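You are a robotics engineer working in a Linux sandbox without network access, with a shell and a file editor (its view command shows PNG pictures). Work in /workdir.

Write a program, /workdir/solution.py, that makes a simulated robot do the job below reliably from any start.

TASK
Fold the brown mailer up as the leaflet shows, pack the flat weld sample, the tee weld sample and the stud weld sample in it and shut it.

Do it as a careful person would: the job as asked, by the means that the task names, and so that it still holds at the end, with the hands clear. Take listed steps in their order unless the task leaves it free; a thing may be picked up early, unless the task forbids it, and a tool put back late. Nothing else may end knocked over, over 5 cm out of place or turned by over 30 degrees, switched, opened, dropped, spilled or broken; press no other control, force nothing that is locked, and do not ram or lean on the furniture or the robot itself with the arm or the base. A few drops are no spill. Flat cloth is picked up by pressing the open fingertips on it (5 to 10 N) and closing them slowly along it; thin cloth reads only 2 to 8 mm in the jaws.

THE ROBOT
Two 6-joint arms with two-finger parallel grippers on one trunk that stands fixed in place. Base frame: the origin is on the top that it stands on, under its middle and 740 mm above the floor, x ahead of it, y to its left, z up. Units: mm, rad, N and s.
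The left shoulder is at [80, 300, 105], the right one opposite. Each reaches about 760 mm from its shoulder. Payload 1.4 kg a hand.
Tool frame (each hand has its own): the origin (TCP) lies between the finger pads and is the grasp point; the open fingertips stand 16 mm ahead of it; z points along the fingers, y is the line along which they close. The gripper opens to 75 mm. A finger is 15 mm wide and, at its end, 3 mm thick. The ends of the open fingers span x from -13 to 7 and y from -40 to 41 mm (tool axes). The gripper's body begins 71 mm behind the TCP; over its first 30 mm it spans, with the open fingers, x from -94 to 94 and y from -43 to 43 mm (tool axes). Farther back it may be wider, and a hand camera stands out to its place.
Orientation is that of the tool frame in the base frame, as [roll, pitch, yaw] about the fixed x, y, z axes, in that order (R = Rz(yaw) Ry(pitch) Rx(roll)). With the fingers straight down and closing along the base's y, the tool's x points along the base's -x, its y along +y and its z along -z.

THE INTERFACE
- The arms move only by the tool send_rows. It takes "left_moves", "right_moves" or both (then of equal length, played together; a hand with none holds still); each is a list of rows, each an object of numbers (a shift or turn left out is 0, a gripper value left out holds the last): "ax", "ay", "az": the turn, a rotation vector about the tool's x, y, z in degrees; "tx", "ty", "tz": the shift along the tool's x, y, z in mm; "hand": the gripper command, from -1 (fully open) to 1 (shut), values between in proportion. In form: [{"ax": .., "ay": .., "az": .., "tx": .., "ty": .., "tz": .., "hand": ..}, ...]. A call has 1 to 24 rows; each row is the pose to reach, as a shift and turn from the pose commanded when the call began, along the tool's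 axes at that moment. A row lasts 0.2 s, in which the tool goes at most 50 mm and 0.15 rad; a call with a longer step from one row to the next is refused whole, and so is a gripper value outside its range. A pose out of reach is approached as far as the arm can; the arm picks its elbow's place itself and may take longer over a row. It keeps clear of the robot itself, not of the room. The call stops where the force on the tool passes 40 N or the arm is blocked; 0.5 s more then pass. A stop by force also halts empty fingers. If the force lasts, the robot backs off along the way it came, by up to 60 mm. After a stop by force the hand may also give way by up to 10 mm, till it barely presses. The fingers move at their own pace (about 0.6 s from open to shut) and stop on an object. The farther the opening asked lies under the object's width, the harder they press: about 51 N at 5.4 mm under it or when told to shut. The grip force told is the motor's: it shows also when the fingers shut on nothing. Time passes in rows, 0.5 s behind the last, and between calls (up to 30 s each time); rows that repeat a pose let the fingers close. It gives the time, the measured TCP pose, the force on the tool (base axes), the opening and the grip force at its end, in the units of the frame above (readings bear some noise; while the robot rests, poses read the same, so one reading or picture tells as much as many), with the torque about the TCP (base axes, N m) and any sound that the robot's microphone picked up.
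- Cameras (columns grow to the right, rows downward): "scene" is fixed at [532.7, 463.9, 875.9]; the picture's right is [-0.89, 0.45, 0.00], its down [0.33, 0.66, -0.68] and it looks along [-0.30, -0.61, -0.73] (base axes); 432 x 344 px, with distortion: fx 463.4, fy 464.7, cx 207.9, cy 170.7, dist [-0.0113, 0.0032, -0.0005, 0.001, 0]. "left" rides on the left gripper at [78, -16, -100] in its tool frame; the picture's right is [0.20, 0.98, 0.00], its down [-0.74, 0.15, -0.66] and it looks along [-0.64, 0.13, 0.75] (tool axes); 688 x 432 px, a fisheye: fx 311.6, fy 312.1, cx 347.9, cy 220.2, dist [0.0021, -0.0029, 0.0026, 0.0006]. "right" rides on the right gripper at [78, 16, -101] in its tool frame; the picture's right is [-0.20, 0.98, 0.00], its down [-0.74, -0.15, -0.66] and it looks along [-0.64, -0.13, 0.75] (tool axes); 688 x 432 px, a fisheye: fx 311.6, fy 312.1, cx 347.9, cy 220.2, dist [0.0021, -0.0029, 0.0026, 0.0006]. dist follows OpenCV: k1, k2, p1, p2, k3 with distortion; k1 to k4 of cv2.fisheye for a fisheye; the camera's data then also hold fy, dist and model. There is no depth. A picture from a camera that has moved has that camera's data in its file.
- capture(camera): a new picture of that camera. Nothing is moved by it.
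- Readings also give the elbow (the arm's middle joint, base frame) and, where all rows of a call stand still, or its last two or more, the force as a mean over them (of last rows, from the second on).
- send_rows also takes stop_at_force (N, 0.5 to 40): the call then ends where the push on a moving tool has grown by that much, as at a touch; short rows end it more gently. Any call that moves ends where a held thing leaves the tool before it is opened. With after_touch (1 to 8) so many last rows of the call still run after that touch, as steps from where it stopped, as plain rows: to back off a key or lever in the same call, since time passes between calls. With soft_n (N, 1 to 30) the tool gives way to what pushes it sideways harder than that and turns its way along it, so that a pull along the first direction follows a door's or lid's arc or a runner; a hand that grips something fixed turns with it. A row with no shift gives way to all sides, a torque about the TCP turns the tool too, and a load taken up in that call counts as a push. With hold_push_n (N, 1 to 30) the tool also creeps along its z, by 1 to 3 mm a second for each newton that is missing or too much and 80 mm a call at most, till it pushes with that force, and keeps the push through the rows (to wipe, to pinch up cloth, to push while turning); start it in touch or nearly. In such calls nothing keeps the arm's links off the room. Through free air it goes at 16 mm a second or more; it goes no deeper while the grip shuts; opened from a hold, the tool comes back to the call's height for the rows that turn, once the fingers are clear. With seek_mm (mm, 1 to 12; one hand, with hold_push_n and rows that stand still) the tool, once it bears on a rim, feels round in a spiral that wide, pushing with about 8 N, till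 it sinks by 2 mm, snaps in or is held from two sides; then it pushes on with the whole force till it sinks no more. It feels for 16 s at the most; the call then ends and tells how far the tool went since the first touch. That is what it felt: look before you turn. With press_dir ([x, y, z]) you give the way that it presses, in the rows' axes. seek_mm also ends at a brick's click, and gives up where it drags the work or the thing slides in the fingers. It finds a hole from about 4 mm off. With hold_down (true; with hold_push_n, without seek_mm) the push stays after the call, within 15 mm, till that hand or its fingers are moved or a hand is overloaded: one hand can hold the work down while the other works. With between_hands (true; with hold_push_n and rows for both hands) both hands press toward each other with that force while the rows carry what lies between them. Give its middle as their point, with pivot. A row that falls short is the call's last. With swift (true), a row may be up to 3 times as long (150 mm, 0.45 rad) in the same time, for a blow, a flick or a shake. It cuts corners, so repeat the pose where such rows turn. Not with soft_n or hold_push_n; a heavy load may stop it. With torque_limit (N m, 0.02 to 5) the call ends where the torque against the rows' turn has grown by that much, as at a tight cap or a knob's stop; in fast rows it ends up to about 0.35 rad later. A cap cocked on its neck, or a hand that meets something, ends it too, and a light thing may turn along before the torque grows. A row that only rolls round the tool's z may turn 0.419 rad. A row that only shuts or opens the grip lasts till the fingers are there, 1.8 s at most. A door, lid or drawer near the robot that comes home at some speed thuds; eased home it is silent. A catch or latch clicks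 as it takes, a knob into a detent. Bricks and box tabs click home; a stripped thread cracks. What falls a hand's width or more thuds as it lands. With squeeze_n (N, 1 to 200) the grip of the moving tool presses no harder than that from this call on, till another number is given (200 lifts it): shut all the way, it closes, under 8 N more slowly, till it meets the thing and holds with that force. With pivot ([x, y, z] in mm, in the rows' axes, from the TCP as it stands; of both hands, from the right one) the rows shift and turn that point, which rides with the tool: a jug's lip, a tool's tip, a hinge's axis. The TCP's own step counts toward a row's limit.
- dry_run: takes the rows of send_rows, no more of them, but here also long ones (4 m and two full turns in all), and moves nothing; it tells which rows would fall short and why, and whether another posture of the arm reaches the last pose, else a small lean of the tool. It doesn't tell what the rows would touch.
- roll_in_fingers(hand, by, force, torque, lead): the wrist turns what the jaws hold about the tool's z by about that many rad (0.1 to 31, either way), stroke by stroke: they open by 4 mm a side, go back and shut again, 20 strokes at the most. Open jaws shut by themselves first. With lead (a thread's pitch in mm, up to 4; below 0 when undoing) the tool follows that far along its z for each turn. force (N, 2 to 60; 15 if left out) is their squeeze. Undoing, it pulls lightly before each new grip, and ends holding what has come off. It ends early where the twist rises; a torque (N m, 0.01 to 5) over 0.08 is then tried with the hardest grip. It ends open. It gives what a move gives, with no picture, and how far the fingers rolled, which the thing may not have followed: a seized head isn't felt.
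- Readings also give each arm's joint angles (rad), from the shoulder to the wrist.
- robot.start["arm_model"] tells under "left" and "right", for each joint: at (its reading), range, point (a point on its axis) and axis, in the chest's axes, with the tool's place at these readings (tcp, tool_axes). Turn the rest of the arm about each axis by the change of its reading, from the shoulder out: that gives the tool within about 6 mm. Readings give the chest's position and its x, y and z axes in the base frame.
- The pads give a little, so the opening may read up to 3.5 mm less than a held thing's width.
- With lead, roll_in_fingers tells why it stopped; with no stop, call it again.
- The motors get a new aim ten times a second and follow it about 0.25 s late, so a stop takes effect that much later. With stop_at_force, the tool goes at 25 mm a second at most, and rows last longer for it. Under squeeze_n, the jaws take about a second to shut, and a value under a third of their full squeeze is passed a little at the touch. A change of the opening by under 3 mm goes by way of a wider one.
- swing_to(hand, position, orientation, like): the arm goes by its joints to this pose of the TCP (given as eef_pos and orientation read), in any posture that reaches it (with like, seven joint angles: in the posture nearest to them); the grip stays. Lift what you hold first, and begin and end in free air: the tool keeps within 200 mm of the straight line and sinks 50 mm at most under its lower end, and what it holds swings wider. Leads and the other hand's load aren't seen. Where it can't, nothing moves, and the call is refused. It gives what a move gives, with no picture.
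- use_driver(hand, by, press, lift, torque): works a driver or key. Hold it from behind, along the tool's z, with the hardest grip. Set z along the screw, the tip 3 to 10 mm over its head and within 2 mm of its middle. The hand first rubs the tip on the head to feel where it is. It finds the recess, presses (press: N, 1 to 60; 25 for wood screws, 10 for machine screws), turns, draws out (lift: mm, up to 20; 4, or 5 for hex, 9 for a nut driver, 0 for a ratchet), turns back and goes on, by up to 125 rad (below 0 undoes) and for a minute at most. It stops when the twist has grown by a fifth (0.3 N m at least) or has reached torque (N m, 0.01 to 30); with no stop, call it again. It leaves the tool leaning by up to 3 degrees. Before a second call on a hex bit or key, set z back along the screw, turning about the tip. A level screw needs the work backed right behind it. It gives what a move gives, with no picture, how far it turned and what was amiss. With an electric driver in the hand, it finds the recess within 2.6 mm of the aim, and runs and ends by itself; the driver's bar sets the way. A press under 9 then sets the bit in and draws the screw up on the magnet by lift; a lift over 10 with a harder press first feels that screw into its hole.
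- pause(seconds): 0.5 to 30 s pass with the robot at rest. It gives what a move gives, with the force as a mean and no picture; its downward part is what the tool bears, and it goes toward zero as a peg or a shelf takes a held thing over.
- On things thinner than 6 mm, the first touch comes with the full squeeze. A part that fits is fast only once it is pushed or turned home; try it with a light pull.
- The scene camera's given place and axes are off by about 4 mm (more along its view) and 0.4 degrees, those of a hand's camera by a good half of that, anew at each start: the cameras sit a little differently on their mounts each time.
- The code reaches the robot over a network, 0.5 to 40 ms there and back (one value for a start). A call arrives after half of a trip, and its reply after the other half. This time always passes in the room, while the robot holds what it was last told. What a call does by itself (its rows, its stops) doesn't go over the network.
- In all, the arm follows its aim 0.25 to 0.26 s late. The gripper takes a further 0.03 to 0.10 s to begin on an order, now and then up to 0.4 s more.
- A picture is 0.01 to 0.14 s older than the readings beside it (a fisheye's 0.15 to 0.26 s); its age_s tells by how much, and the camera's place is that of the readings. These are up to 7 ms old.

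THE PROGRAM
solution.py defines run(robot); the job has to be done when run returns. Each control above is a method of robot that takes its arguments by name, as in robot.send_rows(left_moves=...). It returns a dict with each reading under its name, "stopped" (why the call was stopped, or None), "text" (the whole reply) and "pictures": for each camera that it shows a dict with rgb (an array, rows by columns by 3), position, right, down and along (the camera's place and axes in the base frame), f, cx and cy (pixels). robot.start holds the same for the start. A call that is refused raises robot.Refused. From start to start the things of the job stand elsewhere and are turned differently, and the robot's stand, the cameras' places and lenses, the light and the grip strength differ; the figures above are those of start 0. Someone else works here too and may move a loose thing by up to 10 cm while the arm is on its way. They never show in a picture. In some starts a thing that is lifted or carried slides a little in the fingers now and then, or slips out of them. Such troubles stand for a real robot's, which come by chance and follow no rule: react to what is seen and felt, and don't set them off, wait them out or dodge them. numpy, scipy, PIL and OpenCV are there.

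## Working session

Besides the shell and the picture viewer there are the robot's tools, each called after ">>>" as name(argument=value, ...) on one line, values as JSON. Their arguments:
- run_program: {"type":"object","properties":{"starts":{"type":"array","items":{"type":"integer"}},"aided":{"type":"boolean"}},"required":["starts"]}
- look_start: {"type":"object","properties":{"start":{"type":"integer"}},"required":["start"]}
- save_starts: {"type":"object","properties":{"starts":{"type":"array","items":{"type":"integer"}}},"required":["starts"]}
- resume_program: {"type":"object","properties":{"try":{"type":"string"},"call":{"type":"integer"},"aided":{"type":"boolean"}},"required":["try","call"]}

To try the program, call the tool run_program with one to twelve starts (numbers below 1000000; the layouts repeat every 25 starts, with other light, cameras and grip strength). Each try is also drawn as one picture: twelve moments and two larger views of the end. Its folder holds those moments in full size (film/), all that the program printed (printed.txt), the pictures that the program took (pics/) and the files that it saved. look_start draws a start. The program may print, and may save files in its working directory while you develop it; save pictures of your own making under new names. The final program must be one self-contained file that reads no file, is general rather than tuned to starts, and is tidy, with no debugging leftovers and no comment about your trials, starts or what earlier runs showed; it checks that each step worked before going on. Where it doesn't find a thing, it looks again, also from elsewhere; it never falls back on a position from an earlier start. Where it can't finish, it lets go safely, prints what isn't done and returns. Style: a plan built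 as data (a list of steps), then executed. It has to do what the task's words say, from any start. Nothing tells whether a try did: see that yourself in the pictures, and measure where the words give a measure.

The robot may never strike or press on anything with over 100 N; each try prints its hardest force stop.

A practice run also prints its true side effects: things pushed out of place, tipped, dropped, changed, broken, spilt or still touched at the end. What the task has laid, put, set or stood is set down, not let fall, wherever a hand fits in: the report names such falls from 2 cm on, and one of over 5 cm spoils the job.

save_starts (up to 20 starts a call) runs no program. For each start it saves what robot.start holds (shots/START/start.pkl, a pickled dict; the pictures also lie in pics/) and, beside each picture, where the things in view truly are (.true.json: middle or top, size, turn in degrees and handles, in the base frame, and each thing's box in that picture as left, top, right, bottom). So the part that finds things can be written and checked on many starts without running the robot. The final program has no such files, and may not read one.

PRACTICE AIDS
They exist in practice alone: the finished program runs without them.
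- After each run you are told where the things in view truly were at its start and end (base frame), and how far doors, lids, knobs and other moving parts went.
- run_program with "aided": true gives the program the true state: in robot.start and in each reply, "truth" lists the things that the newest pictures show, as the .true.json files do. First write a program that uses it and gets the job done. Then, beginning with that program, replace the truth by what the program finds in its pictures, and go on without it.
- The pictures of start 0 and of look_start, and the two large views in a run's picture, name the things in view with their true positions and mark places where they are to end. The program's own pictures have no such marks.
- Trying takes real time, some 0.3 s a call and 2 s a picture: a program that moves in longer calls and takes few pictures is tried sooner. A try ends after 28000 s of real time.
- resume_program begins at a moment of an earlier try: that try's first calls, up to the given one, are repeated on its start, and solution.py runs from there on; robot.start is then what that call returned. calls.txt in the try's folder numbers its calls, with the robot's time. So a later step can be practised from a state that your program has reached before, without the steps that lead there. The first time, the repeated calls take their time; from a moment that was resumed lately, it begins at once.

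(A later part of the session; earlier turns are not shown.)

```bash
cd /workdir; L(){ awk -v a=$2 -v b=$3 '{n=($1=="=="?$2:$1)+0; if(n>0)c=n} c>=a&&c<=b' runs/061_start$1/log.txt | sed 's/  */ /g' | cut -c1-${4:-130}; }; echo S7; L 7 418 507; echo S11; L 11 381 492; echo S1;  L 1 484 576
```

```text
S7
418 look r 162/177 d 0,1,0 top+:-3/1 inner+:46/43 
== 418 13 fold the second front ear t=795
423 look l 270/339 d 0,1,0 top+:-3/1 inner+:46/43 
425 l 25,-54,40 e 0,2,0 F -5,-5,5 w2.8 M279,-4,91 
428 l 28,-51,40 e -1,1,1 F -5,0,3 w2.5 M274,-13,160 
432 look l 333/370 d -3,0,0 top+:-3/1 inner+:46/43 
437 look r 389/442 d -3,0,0 top+:-3/1 inner+:46/43 
442 r 27,-56,40 e -1,2,1 F -9,-2,6 w2.5 M273,-22,-129 
446 look r 404/469 d -1,0,0 top+:-3/1 inner+:46/43 
450 look r 362/402 d -1,1,0 top+:-3/1 inner+:46/43 
454 r 84,81,28 e 1,-1,-1 F 0,-1,0 w2.2 M271,-23,-129 
455 r 86,31,32 e -1,-5,-1 F 2,-4,15 w2.2 M265,-17,-128 back=89 
456 r 92,31,32 e 0,-5,-3 F 2,-4,22 w2.2 be+=78 
460 look l 189/230 d 0,-1,1 top+:-3/1 inner+:46/43 
462 l -187,-13,18 e 2,3,1 F 0,-1,3 w27.7 M267,-18,-128 t3z5 back=93 outer-=-6 inner-=53 
463 l -155,-13,35 e 0,4,0 F -1,6,0 w2.8 outer-=2 top-=10 inner-=78 
465 l -105,-11,101 e 1,2,-1 F -2,0,-3 w2.8 outer-=76 top-=-3 inner-=11 
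467 l -136,-8,85 e 3,-1,1 F 0,0,3 w2.5 M265,-18,-127 outer-=51 top-=1 inner-=33 
468 l -136,-9,85 e 2,-1,0 F 1,3,2 w49.8 outer-=41 
469 l -139,-33,129 e 0,7,-2 F 1,0,-3 w49.8 back=90 
471 look l 297/355 d -1,1,0 top+:-3/1 inner+:46/43 inner-:37/33 
477 l -90,-9,72 e -1,-2,-3 F -4,6,1 w0.0 outer-=90 
479 l -89,-10,71 e -1,0,-2 F -7,3,4 w0.0 top-=6 
480 l -88,-8,71 e 0,0,-2 F -7,3,10 w0.0 top-=13 inner-=44 
481 l -86,-8,71 e 1,-1,-3 F -7,1,11 w0.0 top-=35 inner-=42 
482 l -84,-8,69 e 2,-1,-3 F -8,3,10 w0.0 be-=93 top-=65 inner-=34 
483 l -82,-8,67 e 1,-1,-2 F -7,0,10 w0.0 top-=77 
484 l -82,-8,65 e 0,-1,-1 F -6,2,15 w0.0 top-=82 
486 l -112,-8,125 e 1,8,-1 F 1,-1,-2 w0.0 outer-=52 top-=48 
488 look l 103/108 d -2,0,-1 top+:-3/1 inner+:46/43 outer-:49/52 inner-:38/33 
495 l -70,-7,49 e 0,-1,0 F -2,3,-2 w56.0 M266,-20,-126 be-=90 outer-=89 top-=56 inner-=40 
496 l -85,-2,13 e 7,2,7 F -7,-9,16 w22.4 M267,-22,-127 top-=95 inner-=66 
Trying to fold the back wall and one side: the side hasn't rolled in.
TROUBLE recover
498 l -85,-2,13 e 7,2,7 F -7,-10,16 w21.8 top-=93 inner-=70 
499 l -85,-2,13 e 4,2,2 F 0,0,4 w45.9 inner-=64 
500 l -84,-32,59 e 4,11,3 F 0,0,-1 w45.9 outer-=77 top-=70 inner-=46 
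501 l -84,-32,90 e 2,5,-1 F 0,0,-3 w45.9 fe-=89 outer-=52 top-=54 inner-=35 
503 r 89,23,32 e 0,0,-1 F -3,-2,1 w26.0 M266,-22,-125 t8z9 back=45 fe+=89 
504 r 96,-15,71 e -8,-3,-2 F 4,4,-1 w26.0 t8z9 
505 r 96,-15,90 e -5,-1,-2 F 0,0,-2 w26.0 t8z9 
506 wait t8z9
507 look s FAILED 102/177 d -2,3,-2 top+:-3/1 inner+:46/43 top-:47/53 inner-:38/34 t8z9
S11
381 look r 194/214 d 0,-1,0 top+:-4/1 inner+:44/38 top-:-2/1 
== 381 13 fold the second front ear t=716
386 look l 331/385 d 0,0,0 top+:-4/1 inner+:43/38 back ear-:87/90 inner-:41/38 
388 l 25,-54,40 e 0,2,0 F 4,2,0 w2.8 front=90 
389 l 25,-50,40 e 0,0,-1 F -7,-6,5 w2.8 t3z3 front=92 
390 l 25,-50,40 e 0,0,0 F -7,-6,4 w2.4 t3z3 
391 l 26,-49,40 e 0,-1,0 F -4,1,3 w2.4 M278,-7,161 front=90 fe+=91 
395 look l 337/390 d -2,-2,0 top+:-4/1 inner+:43/38 back ear-:87/90 
400 look r 381/458 d -2,-2,0 top+:-4/1 inner+:43/38 back ear-:87/90 top-:-2/1 
405 r 27,-51,40 e -3,-1,-1 F -7,-2,8 w2.4 M269,-19,-129 
409 look r 397/464 d 0,0,0 top+:-4/1 inner+:43/38 back ear-:87/90 top-:-2/1 
413 look r 347/387 d 0,1,0 top+:-4/1 inner+:44/38 
419 r 86,25,32 e -2,-2,-1 F 0,-4,16 w2.1 back=89 be+=86 
420 r 93,24,32 e -1,-1,-3 F 1,-3,23 w2.1 M272,-19,-130 t2z4 be+=75 outer+=3 
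421 l -184,-17,90 e -1,-6,-2 F 0,3,2 w75.0 t2z4 
422 l -184,-17,83 e -1,-4,0 F 0,0,3 w75.0 t2z4 
423 wait t2z4
424 look l FAILED 173/346 d -4,1,1 outer+:0/3 top+:-4/1 inner+:44/38 top-:-2/1 inner-:42/38 t2z4
425 l -184,-38,123 e -2,1,-1 F 0,1,-3 w75.0 t2z4 
426 wait t2z4
427 look l 263/371 d -2,-1,-2 lid:3/-0 back ear+:80/75 outer+:0/3 top+:-4/1 inner+:44/38 t2z4
428 l -186,-5,90 e 0,-7,-1 F 1,-5,-2 w75.0 t2z4 
429 l -186,-5,83 e -1,-4,1 F -1,1,3 w75.0 t2z4 
430 wait t2z4
431 look l 216/313 d -3,-1,-2 back ear+:80/75 outer+:0/3 top+:-5/1 inner+:44/38 top-:-2/1 t2z4
432 l -186,-5,83 e 0,0,-1 F 1,-4,0 w75.0 t2z4 
433 l -187,-8,16 e 1,-1,-1 F 1,0,2 w54.0 t2z4 
435 r 95,24,32 e -3,-2,-2 F 0,1,19 w2.1 M277,-19,-132 t1z4 be+=73 top-=4 inner-=59 
436 l -184,-15,16 e 11,10,2 F 4,-4,0 w21.4 t1z4 outer-=-2 
436 l -184,-15,16 e 11,10,2 F 4,-4,0 w21.4 t1z4 
437 l -151,-15,35 e -1,8,0 F -2,5,0 w2.5 t2z4 outer-=7 top-=9 inner-=72 
438 l -152,-14,35 e -1,7,0 F 0,5,1 w2.0 t2z4 
439 l -103,-11,101 e 2,7,-4 F -2,3,-7 w2.1 M275,-19,-131 t4z8 be+=76 outer-=76 top-=-3 inner-=8 
440 wait t4z9
441 l -133,-7,85 e 4,4,0 F 2,2,0 w2.1 t4z8 outer-=52 top-=1 inner-=29 
442 l -133,-9,85 e 1,4,0 F 0,2,1 w50.4 t3z6 outer-=41 
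443 l -136,-33,129 e -1,8,-2 F 1,1,-3 w50.4 t3z5 
444 wait t3z5
445 look l FAILED 258/411 d -4,-2,-1 back:87/90 back ear+:80/76 outer+:0/4 top+:-5/1 inner+:44/38 front ear-:94/91 top-:-2/1 inner
446 l -139,-54,169 e -1,4,-2 F 0,-1,-4 w50.4 t3z5 
447 wait t3z5
448 look l 311/438 d -1,1,-1 back:87/90 back ear+:80/76 outer+:0/4 top+:-4/1 inner+:45/38 inner-:33/29 t3z5
449 l -168,-6,135 e -2,-2,-3 F 3,-2,-1 w0.0 t2z5 
450 l -168,-6,49 e 1,-1,3 F 3,-5,0 w0.0 t2z5 
451 l -168,-6,49 e -1,0,-1 F 5,-6,0 w0.0 t2z5 
452 l -91,-7,72 e -4,-2,-5 F -6,6,0 w0.0 t2z5 outer-=84 
453 l -91,-7,72 e -2,-1,-4 F -5,4,-2 w0.0 t3z5 
454 l -91,-5,72 e 0,2,0 F 0,-1,-2 w0.0 t3z5 outer-=88 
455 l -88,-5,71 e 0,1,-4 F -3,4,0 w0.0 t2z5 outer-=90 
456 l -88,-5,71 e -2,0,-7 F -5,1,3 w0.0 M273,-18,-130 
457 l -88,0,71 e -3,-4,-9 F -7,4,7 w0.0 M270,-19,-128 
458 l -87,3,69 e -4,-6,-8 F -8,4,8 w0.0 M268,-19,-127 outer+=1 
459 l -87,6,67 e -4,-9,-6 F -8,4,6 w0.0 M266,-19,-126 be+=78 
461 wait t1z4
462 l -117,9,125 e 3,7,2 F 1,-6,-1 w0.0 t2z4 outer-=60 
463 wait t2z4 outer-=51
464 look l FAILED 53/278 d 7,3,-6 back:87/91 top+:-4/1 inner+:45/38 top-:46/1 inner-:33/29 t2z4
465 l -124,5,169 e 4,2,-1 F 2,0,-3 w0.0 t2z4 
466 wait t2z4
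467 look l FAILED 25/276 d 7,3,-6 back:87/91 top+:-4/1 inner+:45/38 inner-:33/29 t2z4
468 wait t2z4
469 look s 206/272 d 0,0,0 lid:3/-0 top+:-4/1 inner+:48/38 inner-:33/29 t2z4
470 wait t2z4
471 look l 85/118 d 0,-1,0 top+:-4/1 inner+:48/38 inner-:33/29 t2z4
472 l -136,-6,135 e -1,-3,-4 F -3,5,1 w57.4 t2z4 back=91 
473 l -136,-6,78 e 1,-5,0 F 0,1,2 w57.4 t2z4 
474 l -136,-6,78 e -2,2,-1 F -1,2,3 w57.4 t2z4 outer-=49 
475 l -136,-6,78 e -1,2,-1 F 3,-3,-2 w57.4 t2z4 
476 l -136,-6,78 e -1,2,0 F 3,-3,-2 w57.4 t2z4 
477 l -73,-8,49 e -3,-1,-1 F -7,-2,3 w56.4 M265,-24,-127 outer-=70 top-=-2 inner-=22 
478 l -97,-4,13 e -6,-6,4 F -5,-10,22 w41.4 M263,-35,-126 be+=82 fe-=85 outer-=54 top-=32 inner-=51 
Trying to fold the back wall and one side: the side hasn't rolled in.
TROUBLE recover
480 l -97,-4,13 e -6,-6,3 F -5,-13,22 w41.2 top-=34 inner-=49 
481 l -96,-5,13 e 0,-6,-2 F -2,-3,4 w65.3 top-=30 inner-=64 
482 l -96,-35,59 e 4,7,0 F -1,-1,-3 w65.3 top-=14 inner-=30 
483 l -96,-35,90 e 0,3,-1 F -1,1,-3 w65.3 outer-=51 
484 r 80,19,32 e 6,5,0 F 2,-1,-1 w2.1 M264,-30,-127 
485 r 80,20,32 e 3,1,-1 F -3,-2,1 w26.1 front=88 back=46 
487 r 88,-18,90 e -2,-1,-4 F 2,2,-2 w26.1 t2z3 
488 wait t2z3
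489 look s 366/463 d 0,0,0 top+:-4/1 inner+:49/38 front ear-:89/86 top-:60/14 inner-:52/30 t2z3
490 r 88,-18,130 e -1,0,-3 F 0,-1,-2 w26.1 t2z3 
S1
484 look r 194/210 d 0,0,0 
== 484 13 fold the second front ear t=857
486 r -336,-28,140 e -1,-2,-2 F 0,-5,2 w23.8 lid=0 
489 look l 318/386 d 0,1,0 
494 l 32,-48,40 e 1,-5,-1 F -7,2,5 w2.4 M279,-4,161 
498 look l 337/380 d 1,1,1 
503 look r 366/458 d 0,1,0 
508 r 27,-54,40 e -1,0,0 F -7,-1,8 w2.4 M270,-22,-130 
512 look r 384/460 d 0,0,0 
516 look r 355/402 d 0,1,0 
519 r 82,82,28 e 3,-1,0 F 1,1,2 w2.0 M265,-25,-129 
520 r 83,29,32 e 1,-3,-1 F 3,-1,11 w2.0 M263,-20,-129 back=89 inner+=47 
521 r 89,30,32 e 3,-4,-2 F 1,-5,24 w2.0 be+=77 
525 look l 270/312 d -1,1,0 
530 l -156,-15,35 e 0,8,5 F 1,-1,7 w2.8 M265,-21,-129 top-=3 inner-=86 
532 l -106,-12,101 e -5,5,3 F -4,-1,1 w2.8 outer-=70 top-=-2 inner-=19 
533 wait inner-=17
534 l -137,-9,85 e -1,2,3 F 0,-1,3 w2.6 M263,-21,-127 outer-=45 top-=0 inner-=41 
535 l -137,-9,85 e -2,2,2 F 0,3,2 w49.6 outer-=38 
538 look l 315/366 d 0,1,0 
544 l -90,-9,72 e 0,-2,0 F -5,5,1 w0.0 outer-=88 
546 l -89,-9,71 e 2,-1,0 F -3,4,4 w0.0 outer-=90 top-=5 inner-=50 
547 l -89,-9,71 e 2,-2,-1 F -6,4,8 w0.0 top-=9 inner-=54 
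548 l -87,-8,71 e 3,-2,-1 F -8,3,12 w0.0 top-=22 
549 l -84,-8,69 e 3,-2,0 F -7,2,14 w0.0 top-=34 
550 l -83,-8,67 e 3,-2,1 F -5,-2,10 w0.0 top-=52 inner-=42 
551 l -82,-8,65 e 3,-2,1 F -3,3,12 w0.0 top-=74 
552 wait top-=77
553 l -112,-7,125 e 0,7,2 F 1,-3,-2 w0.0 back=91 top-=44 
555 look l 94/101 d -1,0,-1 top-:48/44 
558 l -135,-5,73 e -5,-9,-3 F 1,0,2 w57.2 outer-=52 
561 l -71,-5,49 e 0,2,2 F -4,5,1 w56.4 be+=79 outer-=88 top-=49 inner-=46 
563 r 87,24,32 e 3,0,-3 F 2,-1,15 w2.0 M262,-24,-126 fe-=90 outer-=90 top-=69 inner-=111 
568 r 82,23,32 e 3,1,-1 F 4,1,0 w26.0 M260,-28,-126 
569 r 88,-16,71 e -5,-1,-1 F 2,4,-1 w26.0 back=86 be+=86 
572 l -82,-1,13 e 8,8,8 F -1,-1,1 w32.4 M266,-21,-127 back=78 top-=63 inner-=93 
573 l -81,-1,59 e 12,13,9 F 0,-1,-3 w32.4 M247,-6,-123 t19z35 top-=60 inner-=91 
574 l -70,12,90 e 1,4,0 F 0,0,-4 w32.4 M241,11,-124 t27z50 
575 wait M238,13,-123 t28z49 front=86 inner-=89
576 look l FAILED 56/350 d 24,-35,-4 back ear+:78/86 top-:78/59 inner-:102/89 t28z49
```

```bash
cd /workdir; cat > dev/L <<'E'
#!/bin/bash
# L run start from to [width]
awk -v a=$3 -v b=$4 '{n=($1=="=="?$2:$1)+0; if(n>0)c=n} c>=a&&c<=b' /workdir/runs/$1_start$2/log.txt | sed 's/  */ /g' | grep -vE "^[0-9]+ wait t[0-9]+z[0-9]+$" | cut -c1-${5:-130}
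E
chmod +x dev/L; echo S1; dev/L 061 1 24 166 | grep -v "look"; echo S12; dev/L 061 12 25 258 | grep -v look | head -70
```

```text
S1
24 samples tee 0.52 d-104,-100,122
== 24 2 aim the left hand t=40
28 samples tee 0.79 d-3,1,5
31 samples 
34 samples 
37 samples flat 0.88 d1,0,1 tee 0.82 d-1,0,1 stud 0.60 d-1,0,-2
41 samples tee 0.85 d-1,0,1 flat 0.88 d0,0,1 stud 0.90 d-1,-3,-4
46 l 315,81,24 e 0,-1,-4 F 0,0,-7 w29.8 flat:296,93,25/-62/t1 
47 l 315,81,32 e -2,-4,-5 F 0,0,-8 w29.8 flat:298,91,31/-62/t1 
48 l 315,81,48 e -2,-4,-2 F 0,-1,-2 w29.8 flat:300,89,13/-62/t4 
49 l 529,162,48 e -197,-77,1 F 2,6,-1 w0.0 flat:302,90,9/-62/t0 STOP stopped in row 4 (left hand): the held thing left the tool; t
Trying to clear the flat sample away: the flat sample isn't in the left hand.
TROUBLE recover
== 64 recovered t=102
68 samples flat 0.64 d-221,410,43 tee 0.48 d-66,462,115
71 samples flat 0.87 d0,0,0
75 samples stud 0.88 d-1,0,-2 tee 0.85 d-1,0,-1 flat 0.89 d0,-1,0
79 l 313,71,24 e -1,-1,-3 F 0,-1,-7 w29.8 flat:303,88,24/-62/t1 
80 l 313,71,32 e -2,-3,-5 F 1,1,-6 w29.8 flat:305,87,30/-62/t1 
81 l 313,71,48 e -3,-5,-6 F 0,0,-7 w29.8 flat:306,85,45/-62/t1 
82 l 529,162,48 e -2,-3,-2 F 2,-5,-2 w29.8 flat:321,321,50/-84/t1 
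83 l 529,162,44 e -1,-5,-1 F 2,-4,-2 w29.8 flat:323,320,46/-85/t1 
86 l 529,162,44 e -1,0,0 F 2,-2,-4 w29.8 flat:319,322,47/-85/t0 
87 l 529,162,14 e 0,1,2 F 0,0,-2 w29.8 flat:318,323,20/-85/t1 
89 l 529,162,4 e -1,1,1 F -1,0,5 w29.8 flat:318,323,9/-84/t0 
== 91 3 clear the flat sample away t=141
97 samples tee 0.64 d-1,0,4
101 r 209,128,4 e -1,-2,0 F -3,-1,1 w9.6 tee:210,35,9/157/t0 
102 r 209,128,24 e 1,-1,-5 F 1,0,-4 w9.6 tee:211,38,23/157/t0 
103 r 209,128,32 e 3,-1,-6 F 1,0,-5 w9.6 tee:212,40,30/157/t0 
104 r 209,128,48 e 3,-1,-4 F 1,0,-4 w9.6 tee:212,40,48/157/t1 
105 r -178,-139,48 e 1,1,0 F -1,-7,-1 w9.6 tee:277,-453,54/56/t0 
106 r -178,-139,44 e 1,3,1 F -1,-6,0 w9.6 tee:276,-452,51/56/t0 
108 r -178,-139,14 e -1,0,2 F 2,0,2 w9.6 tee:277,-453,23/56/t1 
109 r -178,-139,4 e -1,-1,0 F 1,-2,0 w9.6 tee:278,-454,12/56/t1 
110 r -178,-139,4 e -1,-1,-1 F 0,-5,0 w17.6 tee:278,-455,9/56/t0 
== 111 4 clear the tee sample away t=169
115 samples stud 0.83 d0,-3,2
Trying to clear the stud sample away: the stud sample isn't in the left hand.
TROUBLE recover
122 l 67,189,4 e -2,2,1 F 4,3,2 w60.4 M225,-223,63 stud:90,-74,14/94/t0 
== 135 recovered t=197
139 samples flat 0.82 d-3,1,0
143 samples 
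147 samples stud 0.86 d-3,5,0
# route r 9 rows margin 0, 0.0s
151 samples stud 0.85 d0,2,0
155 r 70,192,4 e -3,3,0 F 2,2,8 w12.0 M227,-224,62 stud:85,-74,13/94/t2 
156 r 68,192,24 e 2,4,-3 F -1,1,-5 w12.0 stud:85,-70,28/94/t1 
157 r 68,192,32 e 3,4,-3 F 0,2,-5 w12.0 stud:86,-70,36/94/t1 
158 r 68,192,48 e 3,4,-2 F 0,0,-4 w12.0 stud:86,-70,54/94/t1 
160 r -349,4,48 e 2,1,-1 F 4,3,-3 w12.0 stud:57,-529,56/-89/t7 
162 r -349,4,44 e 1,1,-1 F 3,4,-2 w12.0 stud:57,-530,52/-89/t7 
163 r -348,4,14 e 0,0,1 F 0,1,1 w12.0 stud:57,-530,24/-89/t7 
164 r -349,4,4 e 0,0,1 F -1,0,4 w12.0 stud:57,-531,14/-90/t7 
== 166 5 clear the stud sample away t=242
S12
25 samples tee 0.53 d-439,19,85
== 25 2 aim the left hand t=45
29 samples flat 0.84 d3,-1,0
30 l 191,-179,33 e 0,3,5 F -1,1,2 w64.0 flat:321,0,9/109/t0 
Trying to clear the flat sample away: the flat sample isn't in the left hand.
TROUBLE recover
== 44 recovered t=73
48 samples stud 0.82 d-1,3,-1 tee 0.57 d-416,-5,83
51 samples flat 0.58 d-302,552,-66
54 samples tee 0.71 d0,1,4 flat 0.54 d-6,556,24
58 samples stud 0.87 d0,1,-1 flat 0.84 d1,-1,0 tee 0.76 d2,-1,1
62 samples flat 0.86 d0,-2,0
67 l 194,-119,24 e -1,-1,-2 F 1,0,-6 w29.8 flat:324,-3,26/109/t1 
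68 l 194,-119,32 e -3,-1,-4 F 2,0,-5 w29.8 flat:324,-6,33/109/t1 
69 l 194,-119,48 e -5,-4,-3 F 4,4,-6 w29.8 flat:325,-8,50/109/t2 
70 l 587,-62,48 e 3,-1,-3 F 3,-7,-3 w29.8 flat:322,397,51/-161/t0 
71 l 587,-62,44 e 0,2,-1 F 4,-5,-2 w29.8 flat:319,395,49/-161/t0 
73 l 587,-62,14 e 0,1,2 F 0,0,-1 w29.8 flat:320,396,23/-160/t1 
75 l 587,-62,4 e 2,-3,-1 F 2,0,1 w29.8 flat:324,397,10/-160/t1 
== 77 3 clear the flat sample away t=124
81 samples tee 0.79 d1,1,-1
87 l 298,-131,24 e -1,-2,-2 F -1,-2,-4 w9.4 tee:338,96,24/-84/t0 
88 l 298,-131,32 e -1,-3,-4 F 0,-2,-4 w9.4 tee:338,96,30/-84/t0 
89 l 298,-131,48 e -1,-3,-5 F 0,0,-5 w9.4 tee:339,96,45/-84/t1 
90 l 668,-9,48 e -1,-2,3 F 5,-4,0 w9.4 tee:271,475,54/-48/t0 
91 l 668,-9,44 e -2,1,3 F 5,-5,0 w9.4 tee:269,473,50/-49/t0 
93 l 668,-9,14 e 0,0,0 F -1,-1,1 w9.4 tee:271,476,18/-50/t1 
94 l 668,-9,4 e 1,0,1 F -4,2,6 w9.4 tee:271,476,9/-50/t1 
== 96 4 clear the tee sample away t=150
100 samples stud 0.78 d0,1,0
Trying to clear the stud sample away: the stud sample isn't in the left hand.
TROUBLE recover
== 119 recovered t=185
123 samples tee 0.86 d1,3,-1 flat 0.56 d-279,184,25
127 samples flat 0.90 d1,0,1 tee 0.64 d0,1,3
130 samples flat 0.85 d-1,1,-1 tee 0.77 d0,2,1
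134 samples tee 0.49 d-368,-1116,39
138 samples tee 0.49 d-377,-474,-91
141 samples tee 0.50 d358,-398,151
144 samples tee 0.47 d-366,-1134,42 flat 0.50 d-325,-962,25
148 samples tee 0.54 d-451,-493,-40
151 samples flat 0.79 d179,-451,27
154 samples flat 0.49 d155,-24,-65
157 samples stud 0.82 d0,4,0 tee 0.53 d-351,-382,48
161 samples stud 0.79 d0,1,-1
Trying to clear the stud sample away: the stud sample isn't in the left hand.
TROUBLE recover
== 180 recovered t=287
184 samples flat 0.58 d-303,156,25
187 samples flat 0.90 d0,0,1 tee 0.75 d0,2,1
191 samples stud 0.87 d1,1,-1 tee 0.50 d-484,-522,-130 flat 0.61 d-429,-319,-31
195 samples stud 0.80 d0,0,-1
199 l 248,104,4 e -1,1,1 F -2,-4,6 w36.6 stud:109,81,11/-144/t0 
Trying to clear the stud sample away: the stud sample isn't in the left hand.
TROUBLE recover
== 214 recovered t=342
218 samples tee 0.86 d0,3,1 flat 0.57 d-443,22,25
222 samples flat 0.90 d0,-1,1 tee 0.65 d-1,1,1
225 samples flat 0.86 d0,2,-1 tee 0.77 d1,3,1
229 samples tee 0.48 d-375,-1123,151
232 samples tee 0.50 d-377,-474,-91
235 samples tee 0.50 d359,-396,151
238 samples tee 0.48 d-367,-1136,42
242 samples tee 0.56 d-516,-542,-6
245 samples flat 0.79 d183,-447,27
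248 samples flat 0.52 d160,-24,-65
251 samples stud 0.81 d0,3,-2 tee 0.54 d-351,-384,50
255 samples stud 0.80 d0,1,0
Trying to clear the stud sample away: the stud sample isn't in the left hand.
== 258 GAVE UP 5 t=419
```

```bash
cd /workdir; echo S3; dev/L 061 3 28 181 | grep -v "look" | head -50; echo S7; dev/L 061 7 0 110 | grep -v look | head -40
```

```text
S3
28 samples stud 0.85 d-1,1,-2 tee 0.78 d-1,0,-2
== 28 2 aim the left hand t=44
32 samples tee 0.81 d-3,-2,0 flat 0.80 d1,1,1 stud 0.56 d-1,2,-4
35 samples tee 0.49 d184,132,-71 flat 0.67 d-220,335,-83
40 samples flat 0.82 d2,-1,1 tee 0.79 d-1,0,2
45 l 300,-28,24 e 0,-1,-4 F 1,0,-7 w29.8 flat:329,233,25/84/t1 
46 l 300,-28,32 e -2,1,-6 F 0,-1,-7 w29.8 flat:327,232,31/84/t0 
47 l 300,-28,48 e -2,-1,-3 F 0,-1,-6 w29.8 flat:328,231,50/84/t1 
49 l 496,248,48 e -1,2,-1 F 5,0,-2 w29.8 flat:110,490,51/-17/t1 
52 l 496,248,14 e -1,-1,0 F 0,1,-1 w29.8 flat:111,489,18/-15/t0 
53 l 496,248,4 e -1,0,0 F 1,0,7 w29.8 flat:111,489,9/-15/t0 
== 55 3 clear the flat sample away t=90
61 samples stud 0.89 d0,0,0 tee 0.56 d0,0,2
65 r 132,127,24 e 2,1,-4 F 1,1,-4 w9.4 tee:132,123,22/-167/t2 
66 r 132,127,32 e 2,0,-4 F 0,0,-5 w9.4 tee:132,122,29/-167/t2 
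67 r 132,127,48 e 4,0,-4 F 0,0,-4 w9.4 tee:133,125,45/-167/t2 
68 r -307,-171,48 e 2,4,-1 F 0,-6,0 w9.4 tee:317,-391,51/71/t1 
70 r -307,-171,44 e 0,1,0 F 1,5,-3 w9.4 tee:319,-393,48/70/t1 
71 r -307,-170,14 e -1,-1,2 F 1,1,2 w9.4 tee:320,-394,20/70/t1 
73 r -307,-171,4 e -1,1,0 F 0,-2,8 w9.4 tee:319,-394,9/70/t1 
== 75 4 clear the tee sample away t=123
# route r 19 rows margin -11, 0.0s
79 samples stud 0.66 d1,0,0 tee 0.54 d-416,364,24
Trying to clear the stud sample away: the stud sample isn't in the right hand.
TROUBLE recover
== 97 recovered t=157
101 samples flat 0.48 d151,78,13
105 samples stud 0.84 d2,2,-2 tee 0.50 d-414,526,-1
# route r 17 rows margin -10, 0.0s
110 samples stud 0.70 d0,0,-1 tee 0.54 d-416,365,24
114 r 119,268,6 e -1,-1,1 F -1,-1,7 w37.7 stud:-6,132,11/156/t0 
Trying to clear the stud sample away: the stud sample isn't in the right hand.
TROUBLE recover
== 129 recovered t=205
133 samples flat 0.87 d0,-1,0
137 samples flat 0.49 d213,109,-85
140 samples 
144 samples tee 0.47 d453,-218,129
148 samples tee 0.53 d-318,518,18
151 samples tee 0.79 d0,-2,-1
154 samples flat 0.63 d-431,-878,-75
158 samples stud 0.82 d1,-2,-2
164 samples stud 0.85 d-1,-3,-2
170 l 113,269,5 e -1,0,1 F 0,2,0 w12.2 stud:-7,129,11/154/t0 
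171 l 115,269,25 e -3,3,2 F 0,-1,-3 w12.2 stud:-9,130,31/154/t0 
172 l 115,269,33 e -2,4,1 F 0,-1,-4 w12.2 stud:-10,131,39/153/t0 
173 l 115,269,48 e -1,4,-2 F -1,-2,-4 w12.2 stud:-10,132,50/154/t0 
175 l 508,100,48 e 0,2,0 F -5,3,-4 w12.2 stud:255,467,54/39/t6 
176 l 508,100,44 e 1,2,1 F 0,0,2 w12.2 stud:256,467,51/39/t6 
178 l 508,100,14 e 0,0,0 F 1,0,1 w12.2 stud:257,466,20/40/t6 
S7
1 wait M179,184,84
== 2 0 find the mailer t=1
7 samples tee 0.50 d-365,-270,92
10 samples tee 0.50 d-365,-268,111
13 samples 
17 samples 
== 17 1 aim the right hand t=25
21 samples 
24 samples 
27 samples 
== 27 2 aim the left hand t=46
31 samples 
34 samples stud 0.77 d1,-1,1 tee 0.63 d-1,1,1
37 samples flat 0.59 d570,-740,-3
40 samples tee 0.47 d-465,-508,-172
44 samples stud 0.86 d1,-1,1 tee 0.75 d0,1,1
47 samples 
50 samples flat 0.49 d480,-596,-50
54 samples flat 0.61 d124,-1118,-50 tee 0.51 d630,-1062,98
57 samples tee 0.47 d-285,-536,-172
60 samples flat 0.74 d529,-1143,-50 tee 0.56 d524,-1072,98
63 samples flat 0.62 d-200,-1119,-50
67 samples flat 0.51 d-221,-696,-41 tee 0.49 d-419,-565,49
70 samples 
73 samples tee 0.53 d452,-940,98 flat 0.51 d551,-1063,65
Trying to clear the flat sample away: the flat sample isn't to be seen.
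TROUBLE recover
== 82 recovered t=141
87 samples 
90 samples stud 0.78 d-1,-2,-1 tee 0.63 d-1,1,1
93 samples flat 0.58 d566,-745,-5
96 samples tee 0.49 d-397,-601,-82
100 samples stud 0.85 d2,-1,1 tee 0.74 d1,1,-1
103 samples tee 0.47 d163,148,158
106 samples flat 0.49 d476,-594,-50
110 samples flat 0.61 d124,-1118,-50 tee 0.51 d630,-1061,98
== 110 3 clear the flat sample away t=193
== 110 4 clear the tee sample away t=193
== 110 5 clear the stud sample away t=193
```

```bash
cd /workdir; dev/L 061 3 799 1020 120 | grep -v "^# route" | sed 's/ top+:[0-9/]*//; s/ top-:[0-9/]*//' | head -120
```

```text
799 look l 185/232 d 2,-2,0 
== 799 18 pack the stud sample t=1364
804 look r 208/242 d 1,-2,0 
809 r 34,-55,40 e -6,2,-1 F -8,1,10 w2.4 M273,-161,-90 
813 look r 204/245 d 1,-3,0 
818 look l 38/39 d 1,-3,0 
823 l -50,36,138 e 0,0,5 F -2,-4,2 w2.2 M298,-160,-90 tuck=120 
824 wait lid=2
825 l -50,27,171 e -1,2,2 F 0,0,0 w2.0 M298,-161,-88 tuck=74 
826 l -50,27,171 e 0,2,3 F 1,1,-5 w30.0 tuck=71 
829 look s FAILED 125/270 d -24,-3,-2 tuck:77/71 
== 829 19 fold the tuck flap t=1430
833 look r 239/262 d 0,0,0 tuck:76/71 
836 look r 217/245 d 0,-1,0 tuck:76/71 
838 r 50,-50,40 e -1,-2,-3 F 0,1,1 w2.9 M296,-161,-89 
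841 r 48,-51,40 e 1,-1,-1 F 4,-1,-1 w2.5 M268,-1,-91 
845 look l 125/135 d -2,0,0 
849 l -117,52,109 e 1,-3,-1 F -4,7,0 w34.8 wing-=24 
850 l -102,45,108 e 2,-4,3 F -1,-3,-1 w52.4 wing-=60 
851 l -76,52,107 e 3,0,6 F -2,0,1 w58.4 wing-=102 
852 l -50,51,108 e 0,1,2 F -2,-2,0 w14.2 wing-=160 
853 wait wing-=157
854 l -94,47,107 e 1,4,-1 F 1,5,-1 w56.5 wing-=93 
855 l -141,46,144 e -1,7,-1 F 3,-3,-2 w56.5 lid=-0 
857 look l 100/120 d -2,1,0 wing-:53/93 
860 look l 136/164 d -1,1,0 wing-:53/93 
863 l -77,53,107 e 3,1,1 F -1,0,1 w57.6 wing-=99 
864 l -51,52,108 e -1,1,-1 F -3,-4,-1 w15.1 lid=3 wing-=156 
866 l -95,48,107 e 0,1,-3 F -1,4,0 w56.1 wing-=93 
867 l -142,47,144 e -2,7,-4 F 0,-3,-1 w56.1 lid=0 
869 look l 98/116 d -2,0,0 wing-:52/93 
872 look l 132/163 d -1,1,0 wing-:53/93 
875 l -77,52,108 e 3,-1,1 F -1,-5,0 w58.1 wing-=99 
876 l -51,51,108 e 0,0,-1 F -3,-4,0 w15.9 lid=3 wing-=156 
878 l -95,49,107 e 0,2,-3 F 0,5,0 w56.4 wing-=93 
879 l -142,48,144 e -3,5,-3 F 2,-5,-1 w56.4 lid=-0 
881 look l 97/104 d -1,0,0 wing-:89/93 
== 884 20 fold the first wing t=1555
890 look l 184/214 d 0,-1,0 tuck:74/70 
899 look r 123/125 d 2,-1,0 
904 r 118,56,109 e -3,-3,3 F 3,7,1 w35.3 wing+=24 
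905 r 103,49,108 e -3,-4,5 F 2,-2,-1 w51.9 wing+=54 
906 r 77,56,107 e -2,1,6 F 3,-1,0 w57.5 wing+=101 
907 r 51,55,107 e -1,1,3 F 2,-5,-2 w14.7 lid=3 wing+=158 
909 r 95,51,107 e 0,2,2 F -1,-3,-1 w55.9 lid=-0 wing+=93 
912 look r 90/107 d 1,0,0 wing+:49/93 
915 look r 130/156 d 1,-1,0 wing+:49/93 
919 r 77,55,108 e -3,-1,4 F 0,-5,0 w58.0 wing+=100 
920 r 51,54,108 e 1,-1,0 F 4,-2,0 w15.1 lid=4 wing+=156 
922 r 95,50,107 e -1,2,-3 F -1,6,0 w55.8 lid=0 wing+=93 
925 look r 92/101 d 1,0,0 wing+:86/93 
928 look r 126/137 d 1,0,0 wing+:86/93 
933 r 76,55,107 e -4,-1,7 F 1,-4,0 w57.8 wing+=102 
934 r 50,54,108 e 0,-1,4 F 2,-4,-2 w15.0 lid=4 wing+=158 
936 r 94,51,107 e -3,0,3 F -1,5,-1 w55.7 lid=-0 wing+=94 
939 look r 106/119 d 1,0,0 front:88/90 wing+:52/94 
Trying to fold the second wing: the wing doesn't stay in.
TROUBLE recover
944 look s 215/240 d 1,0,0 front:88/90 tuck:73/70 wing+:68/94 
948 look l 163/185 d 2,1,0 tuck:73/70 wing+:68/94 
952 look r 161/179 d 1,1,0 front:87/90 tuck:73/70 wing+:67/94 
== 952 recovered t=1696
956 look l 191/232 d 1,0,0 front:87/90 wing+:67/94 
958 l -48,-53,40 e -2,1,-2 F -4,-2,0 w2.9 M266,-1,-91 
965 look r 130/151 d 0,1,-1 front:87/90 wing+:67/94 
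970 r 76,53,107 e -5,1,6 F 1,1,-2 w57.7 wing+=104 
971 r 50,53,107 e -1,0,3 F 3,-4,-1 w14.3 lid=4 wing+=160 
972 wait wing+=158
973 r 94,48,107 e -1,3,2 F -1,5,0 w56.7 lid=-0 wing+=95 
976 look r 96/103 d 1,0,0 front:87/90 wing+:90/95 
== 979 21 fold the second wing t=1751
985 look r 213/232 d 1,-1,-1 front:86/90 
987 r 24,-52,40 e 0,-1,-2 F -1,2,0 w3.0 M264,-2,-91 
990 r 22,-48,40 e 1,-3,-1 F -3,3,0 w2.5 M239,-5,-72 
994 look r 202/233 d 4,2,0 front:87/90 
999 look r 89/97 d 4,2,0 front:87/90 
1002 r 20,59,155 e -3,-2,4 F 3,5,6 w33.4 tuck=113 
1003 r 20,12,134 e -2,2,2 F 1,0,2 w38.6 back=91 lid=13 tuck=118 
1004 r 19,-6,104 e -2,7,4 F 3,1,8 w45.2 lid=32 tuck=127 
1005 r 19,-10,79 e -4,9,5 F 1,-1,10 w57.2 lid=48 tuck=128 
1008 r 20,-9,79 e -3,6,3 F -2,2,6 w57.4 lid=51 
1009 r 18,-9,66 e 2,2,0 F 7,1,22 w72.6 M228,-10,-73 lid=62 tuck=120 tee@40,-13,12/-90/t0 stud@-20,-7,13/0/t0 
1013 r 18,-9,130 e -1,5,-3 F -1,0,-2 w72.0 back=89 lid=38 tuck=86 
1014 wait tuck=83
1015 look r FAILED 70/144 d 15,7,1 front:87/90 lid:70/39 
1016 r 41,-9,169 e 0,4,-3 F 0,-1,-4 w72.0 tuck=76 
1018 look r FAILED 128/263 d 15,7,1 front:87/90 lid:70/37 tuck:85/76 
1020 look s 222/281 d 2,0,-1 back:92/89 lid:84/37 tuck:86/76 
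```

```bash
cd /workdir; dev/L 061 3 555 709 110 | grep -v "^# route" | grep -v "look . [0-9]" | head -90; grep -n -B8 -A3 click runs/046*/log.txt | sed 's/  */ /g' | cut -c1-110; grep -n -A22 "^def run" runs/046*/solution.py | tail -30 | cut -c1-170
```

```text
557 r 84,82,29 e 2,-1,-2 F -4,5,0 w2.1 M267,-26,-129 
558 r 86,30,32 e -1,-3,-1 F 3,-1,12 w2.1 M263,-20,-128 back=90 
559 r 92,30,32 e 0,-4,-2 F 0,-4,21 w2.1 be+=78 outer+=2 
568 l -157,-14,38 e 0,5,4 F -2,0,0 w2.6 M265,-21,-129 top-=8 inner-=83 
570 l -107,-14,104 e 0,4,3 F -2,-5,-2 w2.5 outer-=75 top-=-3 inner-=13 
572 l -137,-11,89 e 0,1,4 F 1,0,3 w2.5 outer-=48 top-=1 inner-=37 
573 l -137,-11,89 e 1,0,3 F 1,2,3 w50.4 outer-=41 
582 l -91,-9,72 e -2,-1,0 F -4,5,0 w0.0 outer-=88 
584 l -89,-8,71 e 1,-1,-1 F -5,3,4 w0.0 M264,-21,-127 outer-=90 top-=8 inner-=46 
585 l -88,-8,71 e 2,-2,-2 F -8,4,10 w0.0 top-=14 inner-=50 
586 l -86,-8,71 e 4,-3,-3 F -8,0,11 w0.0 be-=93 top-=43 inner-=38 
587 l -84,-8,69 e 4,-3,-4 F -6,1,9 w0.0 top-=71 inner-=36 
588 l -82,-8,67 e 3,-3,-2 F -7,4,13 w0.0 top-=77 
589 l -82,-7,65 e 2,-3,-1 F -7,2,15 w0.0 top-=81 
591 l -113,-7,125 e 0,7,0 F 1,-2,-2 w0.0 outer-=52 top-=47 
596 l -136,-6,73 e 0,-4,-1 F 0,-1,3 w57.5 be-=90 
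598 l -70,-7,49 e -1,1,0 F -4,4,0 w56.6 outer-=90 top-=54 inner-=41 
600 r 89,26,32 e 0,-2,-3 F 3,2,13 w2.1 M263,-24,-127 fe-=90 top-=75 inner-=105 
601 l -85,0,13 e 1,7,4 F -1,-2,6 w9.4 top-=77 inner-=103 
607 r 97,-12,90 e -2,-3,-3 F -1,0,-2 w26.1 back=84 
609 l -84,0,13 e 2,6,2 F -1,-2,0 w32.5 back=82 
622 l -82,-10,63 e -1,-3,1 F -1,-4,11 w0.0 top-=80 inner-=99 
 [('heard', 'click')]
623 l -82,-10,63 e -1,-4,0 F 0,1,19 w0.0 top-=82 inner-=97 
624 l -82,-10,63 e -1,-6,-2 F 0,-1,22 w0.0 top-=84 inner-=95 
== 628 14 fold the back wall and one side t=1107
637 l -88,-4,21 e 1,0,2 F 0,-1,5 w8.6 M262,-26,-127 
638 l -87,-5,22 e 2,1,2 F -5,3,0 w8.6 M271,-31,-58 
648 r 188,-13,16 e -1,2,2 F 0,-3,4 w32.2 outer+=-1 
649 r 156,-14,38 e 1,4,3 F 1,0,2 w2.5 top+=6 inner+=85 
651 r 106,-14,104 e 3,4,2 F 3,0,-1 w2.3 outer+=74 top+=-3 inner+=15 
653 r 136,-13,89 e 0,3,4 F -1,2,3 w2.3 outer+=49 top+=0 inner+=36 
654 r 136,-13,89 e 0,3,4 F -1,-3,-1 w50.2 outer+=40 
659 r 171,-10,47 e -4,-5,3 F 1,-1,2 w0.0 be+=86 
663 r 91,-10,72 e 2,-1,-4 F 5,5,1 w0.0 be+=89 outer+=89 
666 r 89,-10,71 e -1,2,0 F 3,4,3 w0.0 top+=5 inner+=45 
667 r 88,-10,71 e -1,1,-1 F 6,2,7 w0.0 top+=10 inner+=54 
668 r 86,-10,71 e -1,0,-1 F 8,4,11 w0.0 be+=93 fe+=97 top+=15 
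669 r 84,-10,69 e -2,1,0 F 6,-4,12 w0.0 be+=95 fe+=105 outer+=91 top+=32 
670 r 82,-10,67 e -2,1,0 F 7,1,12 w0.0 fe+=107 top+=52 inner+=39 
671 r 81,-10,65 e -2,1,0 F 4,2,11 w0.0 top+=77 
673 r 111,-10,125 e -1,6,3 F -2,-5,-2 w0.0 top+=45 
678 r 131,-7,72 e -1,-5,-2 F 0,0,3 w54.5 be+=90 fe+=91 outer+=52 
680 r 71,-7,49 e 0,2,1 F 4,2,1 w55.6 outer+=89 top+=52 inner+=44 
681 r 87,-2,13 e -3,5,4 F 2,-4,12 w9.2 M270,-27,-56 top+=74 inner+=106 
 [('heard', 'click')]
703 r 83,-10,63 e -1,-1,1 F 1,3,15 w0.0 top+=83 inner+=96 
704 r 83,-10,63 e -1,-1,0 F 0,-1,21 w0.0 top+=87 inner+=93 
== 709 15 fold the other side t=1230
3-434 l -85,-1,32 e 0,11,7 F 0,-3,5 w23.8 lid=-10 wing-=6 
4-435 l -83,-7,32 e 1,-5,-2 F 2,-3,1 w23.8 M274,-18,-134 lid=-3 be+=73 wing-=12 
5-436 l -83,-7,32 e 2,-5,-2 F 1,-1,2 w23.8 
6-437 l -83,-8,32 e 1,-3,-2 F 1,2,2 w23.8 
7-# astride outer 89.8 top 69.7 inner 108.4 []
8-438 l -83,-8,32 e -3,-3,-2 F 0,1,0 w9.2 inner-=111 
9-# 4 outer 90.2 top 69.2 inner 110.9 []
10-# 4 outer 90.2 top 69.2 inner 110.8 []
11: [('heard', 'click')]
12-440 l -83,-8,27 e -2,-4,0 F -1,-4,9 w9.6 top-=80 inner-=100 
13:# slid outer 90.0 top 80.0 inner 100.4 ['heard: click']
14-441 l -83,-8,27 e -2,-3,0 F -1,-3,9 w9.6 
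15-# 8 outer 90.0 top 80.0 inner 100.4 []
16-# 8 outer 90.0 top 80.0 inner 100.4 []
1468:def run(robot):
1469-    job=begin(robot,'044_start15'); Dev.V=2
1470-    do(job,[('home','left','-')])
```

```bash
cd /workdir; f(){ dev/L 061 $1 $2 $3 100 | grep -v "^# route" | sed -E 's/ look (.) [0-9]+\/[0-9]+ d/ look \1/; s/ top\+:[-0-9/]*//'; }; f 1 287 430; echo; f 3 255 357
```

```text
287 look r 0,-1,0 
== 287 9 raise the second side's edge t=477
295 look r 0,-1,0 
300 r 103,77,1 e 0,0,-1 F -2,2,20 w54.4 M262,4,89 
301 r 99,77,12 e -3,1,-6 F 4,0,13 w31.8 M263,1,90 be+=6 
303 r 114,76,16 e 5,2,0 F -3,1,8 w74.6 M264,-3,91 be+=4 
304 r 119,76,31 e 4,1,-3 F 0,0,-4 w75.0 M264,-8,91 be+=6 
307 look r -1,-1,0 
313 r 102,78,1 e 2,1,0 F 3,-1,17 w52.8 M264,-5,91 
314 r 109,75,12 e -6,1,-3 F 5,0,14 w43.2 M265,-18,93 be+=28 
315 r 104,75,15 e -7,1,-5 F 6,0,15 w43.2 M265,-20,93 be+=41 
316 r 102,75,19 e -10,2,-11 F 6,0,16 w43.2 be+=53 
319 r 112,75,30 e -2,2,-2 F -2,0,7 w74.2 be+=19 
320 r 117,75,45 e 2,0,2 F 1,0,-4 w74.8 M265,-25,93 be+=22 
323 look r -1,0,0 
329 look l 0,1,0 
331 l 26,-53,40 e -1,2,0 F -3,-3,3 w2.8 front=90 
334 l 28,-55,40 e -2,2,0 F -7,-3,4 w2.4 M267,-3,90 
335 l 28,-55,40 e -3,2,0 F 0,0,0 w50.0 front=88 
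338 look l 0,1,0 
345 look r 0,1,0 
349 r 103,76,1 e -1,2,-1 F -3,1,20 w52.0 M267,0,90 
350 r 102,76,14 e -4,2,-6 F 2,1,15 w38.4 M267,-7,90 be+=55 
351 r 98,74,17 e -7,3,-11 F 6,-1,17 w37.6 M267,-12,91 be+=76 
354 r 111,74,30 e 0,3,-2 F 0,1,8 w74.4 be+=42 
358 look r 0,1,0 
360 r 109,77,12 e -2,1,2 F 6,0,8 w23.2 be+=47 
361 r 88,77,23 e -2,0,-3 F 8,0,0 w2.4 M267,-14,91 be+=88 
363 r 76,77,12 e -3,1,-6 F 0,0,3 w2.6 M267,-21,91 be+=150 
365 r 74,78,23 e 12,0,0 F -5,0,-1 w2.4 M269,2,92 be+=92 
366 r 84,76,23 e 2,2,-1 F -4,1,0 w49.6 M268,-8,92 be+=90 
370 look r 0,1,0 
== 370 10 fold the first back ear t=637
377 look l 0,1,0 
382 l -103,78,1 e 0,1,-1 F -2,-1,21 w55.6 M268,-10,92 
383 l -102,78,12 e -1,0,-3 F -5,0,17 w44.8 M268,-4,92 be-=23 
384 l -96,79,15 e 3,0,-7 F -6,2,14 w28.8 M269,-2,92 be-=6 
386 l -112,80,23 e -3,-1,1 F 2,0,7 w74.4 M270,1,92 
387 l -118,79,38 e -3,-3,-2 F 0,-1,-3 w75.0 M271,6,91 
390 look l -1,1,0 
396 l -102,79,1 e -1,-4,-1 F -2,-1,18 w55.8 M271,3,92 
397 l -103,78,13 e -1,-6,-2 F -3,2,11 w43.0 M270,11,92 be-=29 
398 l -99,82,15 e 1,-5,-3 F -5,2,17 w42.8 M270,18,94 be-=42 
399 l -97,80,18 e 2,-4,-4 F -3,2,19 w42.8 be-=54 
402 l -107,82,30 e -2,-4,1 F 0,-1,7 w74.0 be-=29 
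406 look l -1,0,-1 
411 l -98,78,1 e 9,-4,-1 F -2,-1,20 w23.6 M270,13,94 be-=66 
412 l -79,78,8 e -2,-4,-1 F -6,3,14 w22.6 be-=97 
413 l -80,79,8 e -4,-5,1 F -1,2,5 w23.2 M271,15,94 
414 l -107,80,19 e -1,-4,1 F 3,2,7 w74.2 M271,19,94 be-=49 
418 look l 0,0,0 
420 l -106,78,16 e 0,-1,5 F -4,-2,6 w17.2 be-=52 
421 l -82,78,23 e -3,-1,1 F -7,-2,2 w2.6 M271,16,94 be-=90 
423 l -63,81,12 e -2,-2,0 F -1,-1,3 w2.6 M273,18,95 be-=151 
425 l -69,84,23 e -15,-4,3 F 5,1,-1 w2.6 M278,4,94 t2z6 lid=2 be-=94 
 [('left hand out of reach, approached as far as the arm can', "row 1 (row 1: the arm can't take tha
426 l -75,83,23 e -12,-4,2 F -1,0,0 w50.2 M277,10,94 be-=90 STOP row 1 (row 1: the arm can't take th
430 look l 0,0,0 
== 430 11 fold the second back ear t=754

256 look l 1,1,0 
260 l 189,31,1 e 2,3,2 F 0,3,18 w67.8 STOP stopped in row 4 (left hand): the force on the tool passe
261 l 187,35,4 e 1,0,0 F 3,2,16 w53.2 M267,7,89 
262 l 177,32,12 e 7,4,-1 F 6,-2,32 w53.0 M264,6,88 inner+=25 
263 l 174,32,17 e 5,2,-1 F 3,-2,31 w53.0 inner+=38 
264 l 171,31,22 e 2,1,0 F -1,-2,33 w53.0 inner+=52 
265 wait M262,5,88
267 l 177,33,30 e 3,0,1 F -7,-1,17 w74.1 top+=-2 inner+=23 
268 l 180,33,45 e 0,3,-6 F 0,0,-3 w75.0 M262,3,87 
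271 look l 1,1,0 
276 l 183,32,1 e 4,9,-2 F 4,4,34 w57.5 M262,7,87 
277 l 177,32,15 e 1,4,-2 F 6,0,29 w53.9 top+=-0 inner+=47 
278 l 170,31,22 e 0,2,-1 F 1,0,32 w52.8 inner+=69 
281 l 178,31,30 e 2,2,1 F -7,-1,16 w73.8 inner+=38 
285 look l 1,1,0 
== 285 8 raise the first side's edge t=490
291 look l 1,1,0 
293 l -185,30,11 e -2,0,-4 F 9,3,-2 w68.7 M261,5,87 
295 l -187,30,11 e 3,1,-5 F -12,-4,1 w68.7 M261,7,87 
298 l -184,30,1 e -2,2,-1 F 6,2,16 w56.5 M261,4,87 
299 l -177,32,13 e 0,3,-4 F -6,-1,16 w54.6 inner-=21 
300 l -175,31,18 e 3,4,-6 F -4,0,21 w54.6 M259,7,88 inner-=34 
301 l -171,31,23 e 4,5,-11 F -3,0,22 w54.4 inner-=47 
303 l -169,32,23 e -3,2,-1 F 6,3,19 w54.4 M260,5,88 
304 l -177,32,30 e -3,2,-1 F 1,0,7 w74.4 inner-=20 
305 l -178,31,45 e -6,-2,0 F 0,-1,-4 w75.0 M259,7,88 
308 look l -1,1,0 
313 l -190,33,4 e 10,1,3 F -12,-3,2 w65.0 M259,11,88 
316 l -193,32,14 e 18,6,-5 F -3,1,19 w50.9 M255,24,89 inner-=44 
317 l -182,34,21 e 7,7,0 F 7,1,10 w51.6 M250,20,91 inner-=58 STOP stopped in row 8 (left hand): the 
320 l -190,34,30 e 10,8,-7 F 11,1,23 w74.1 top-=-3 inner-=20 
321 l -190,34,45 e 7,4,-13 F -2,-2,0 w74.9 top-=-1 
324 look l 0,0,-1 
328 look l 0,0,0 
333 l 24,-55,40 e 11,3,-2 F 1,2,2 w2.5 M267,1,90 
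337 look l -1,0,0 
343 look r 0,0,0 
348 r -180,32,1 e -5,5,-2 F -2,-1,29 w54.4 M267,-5,90 inner-=22 
349 r -173,33,14 e -3,1,0 F -4,1,27 w52.3 M265,-4,91 inner-=51 
350 r -167,33,22 e -2,1,-1 F -2,3,30 w51.4 inner-=72 
353 r -175,33,30 e -3,-1,1 F 4,-1,11 w74.1 inner-=41 
354 r -177,33,45 e 3,-4,-8 F 1,-1,-3 w74.8 M265,-2,91 
357 look r 1,0,0 
== 357 9 raise the second side's edge t=616
```

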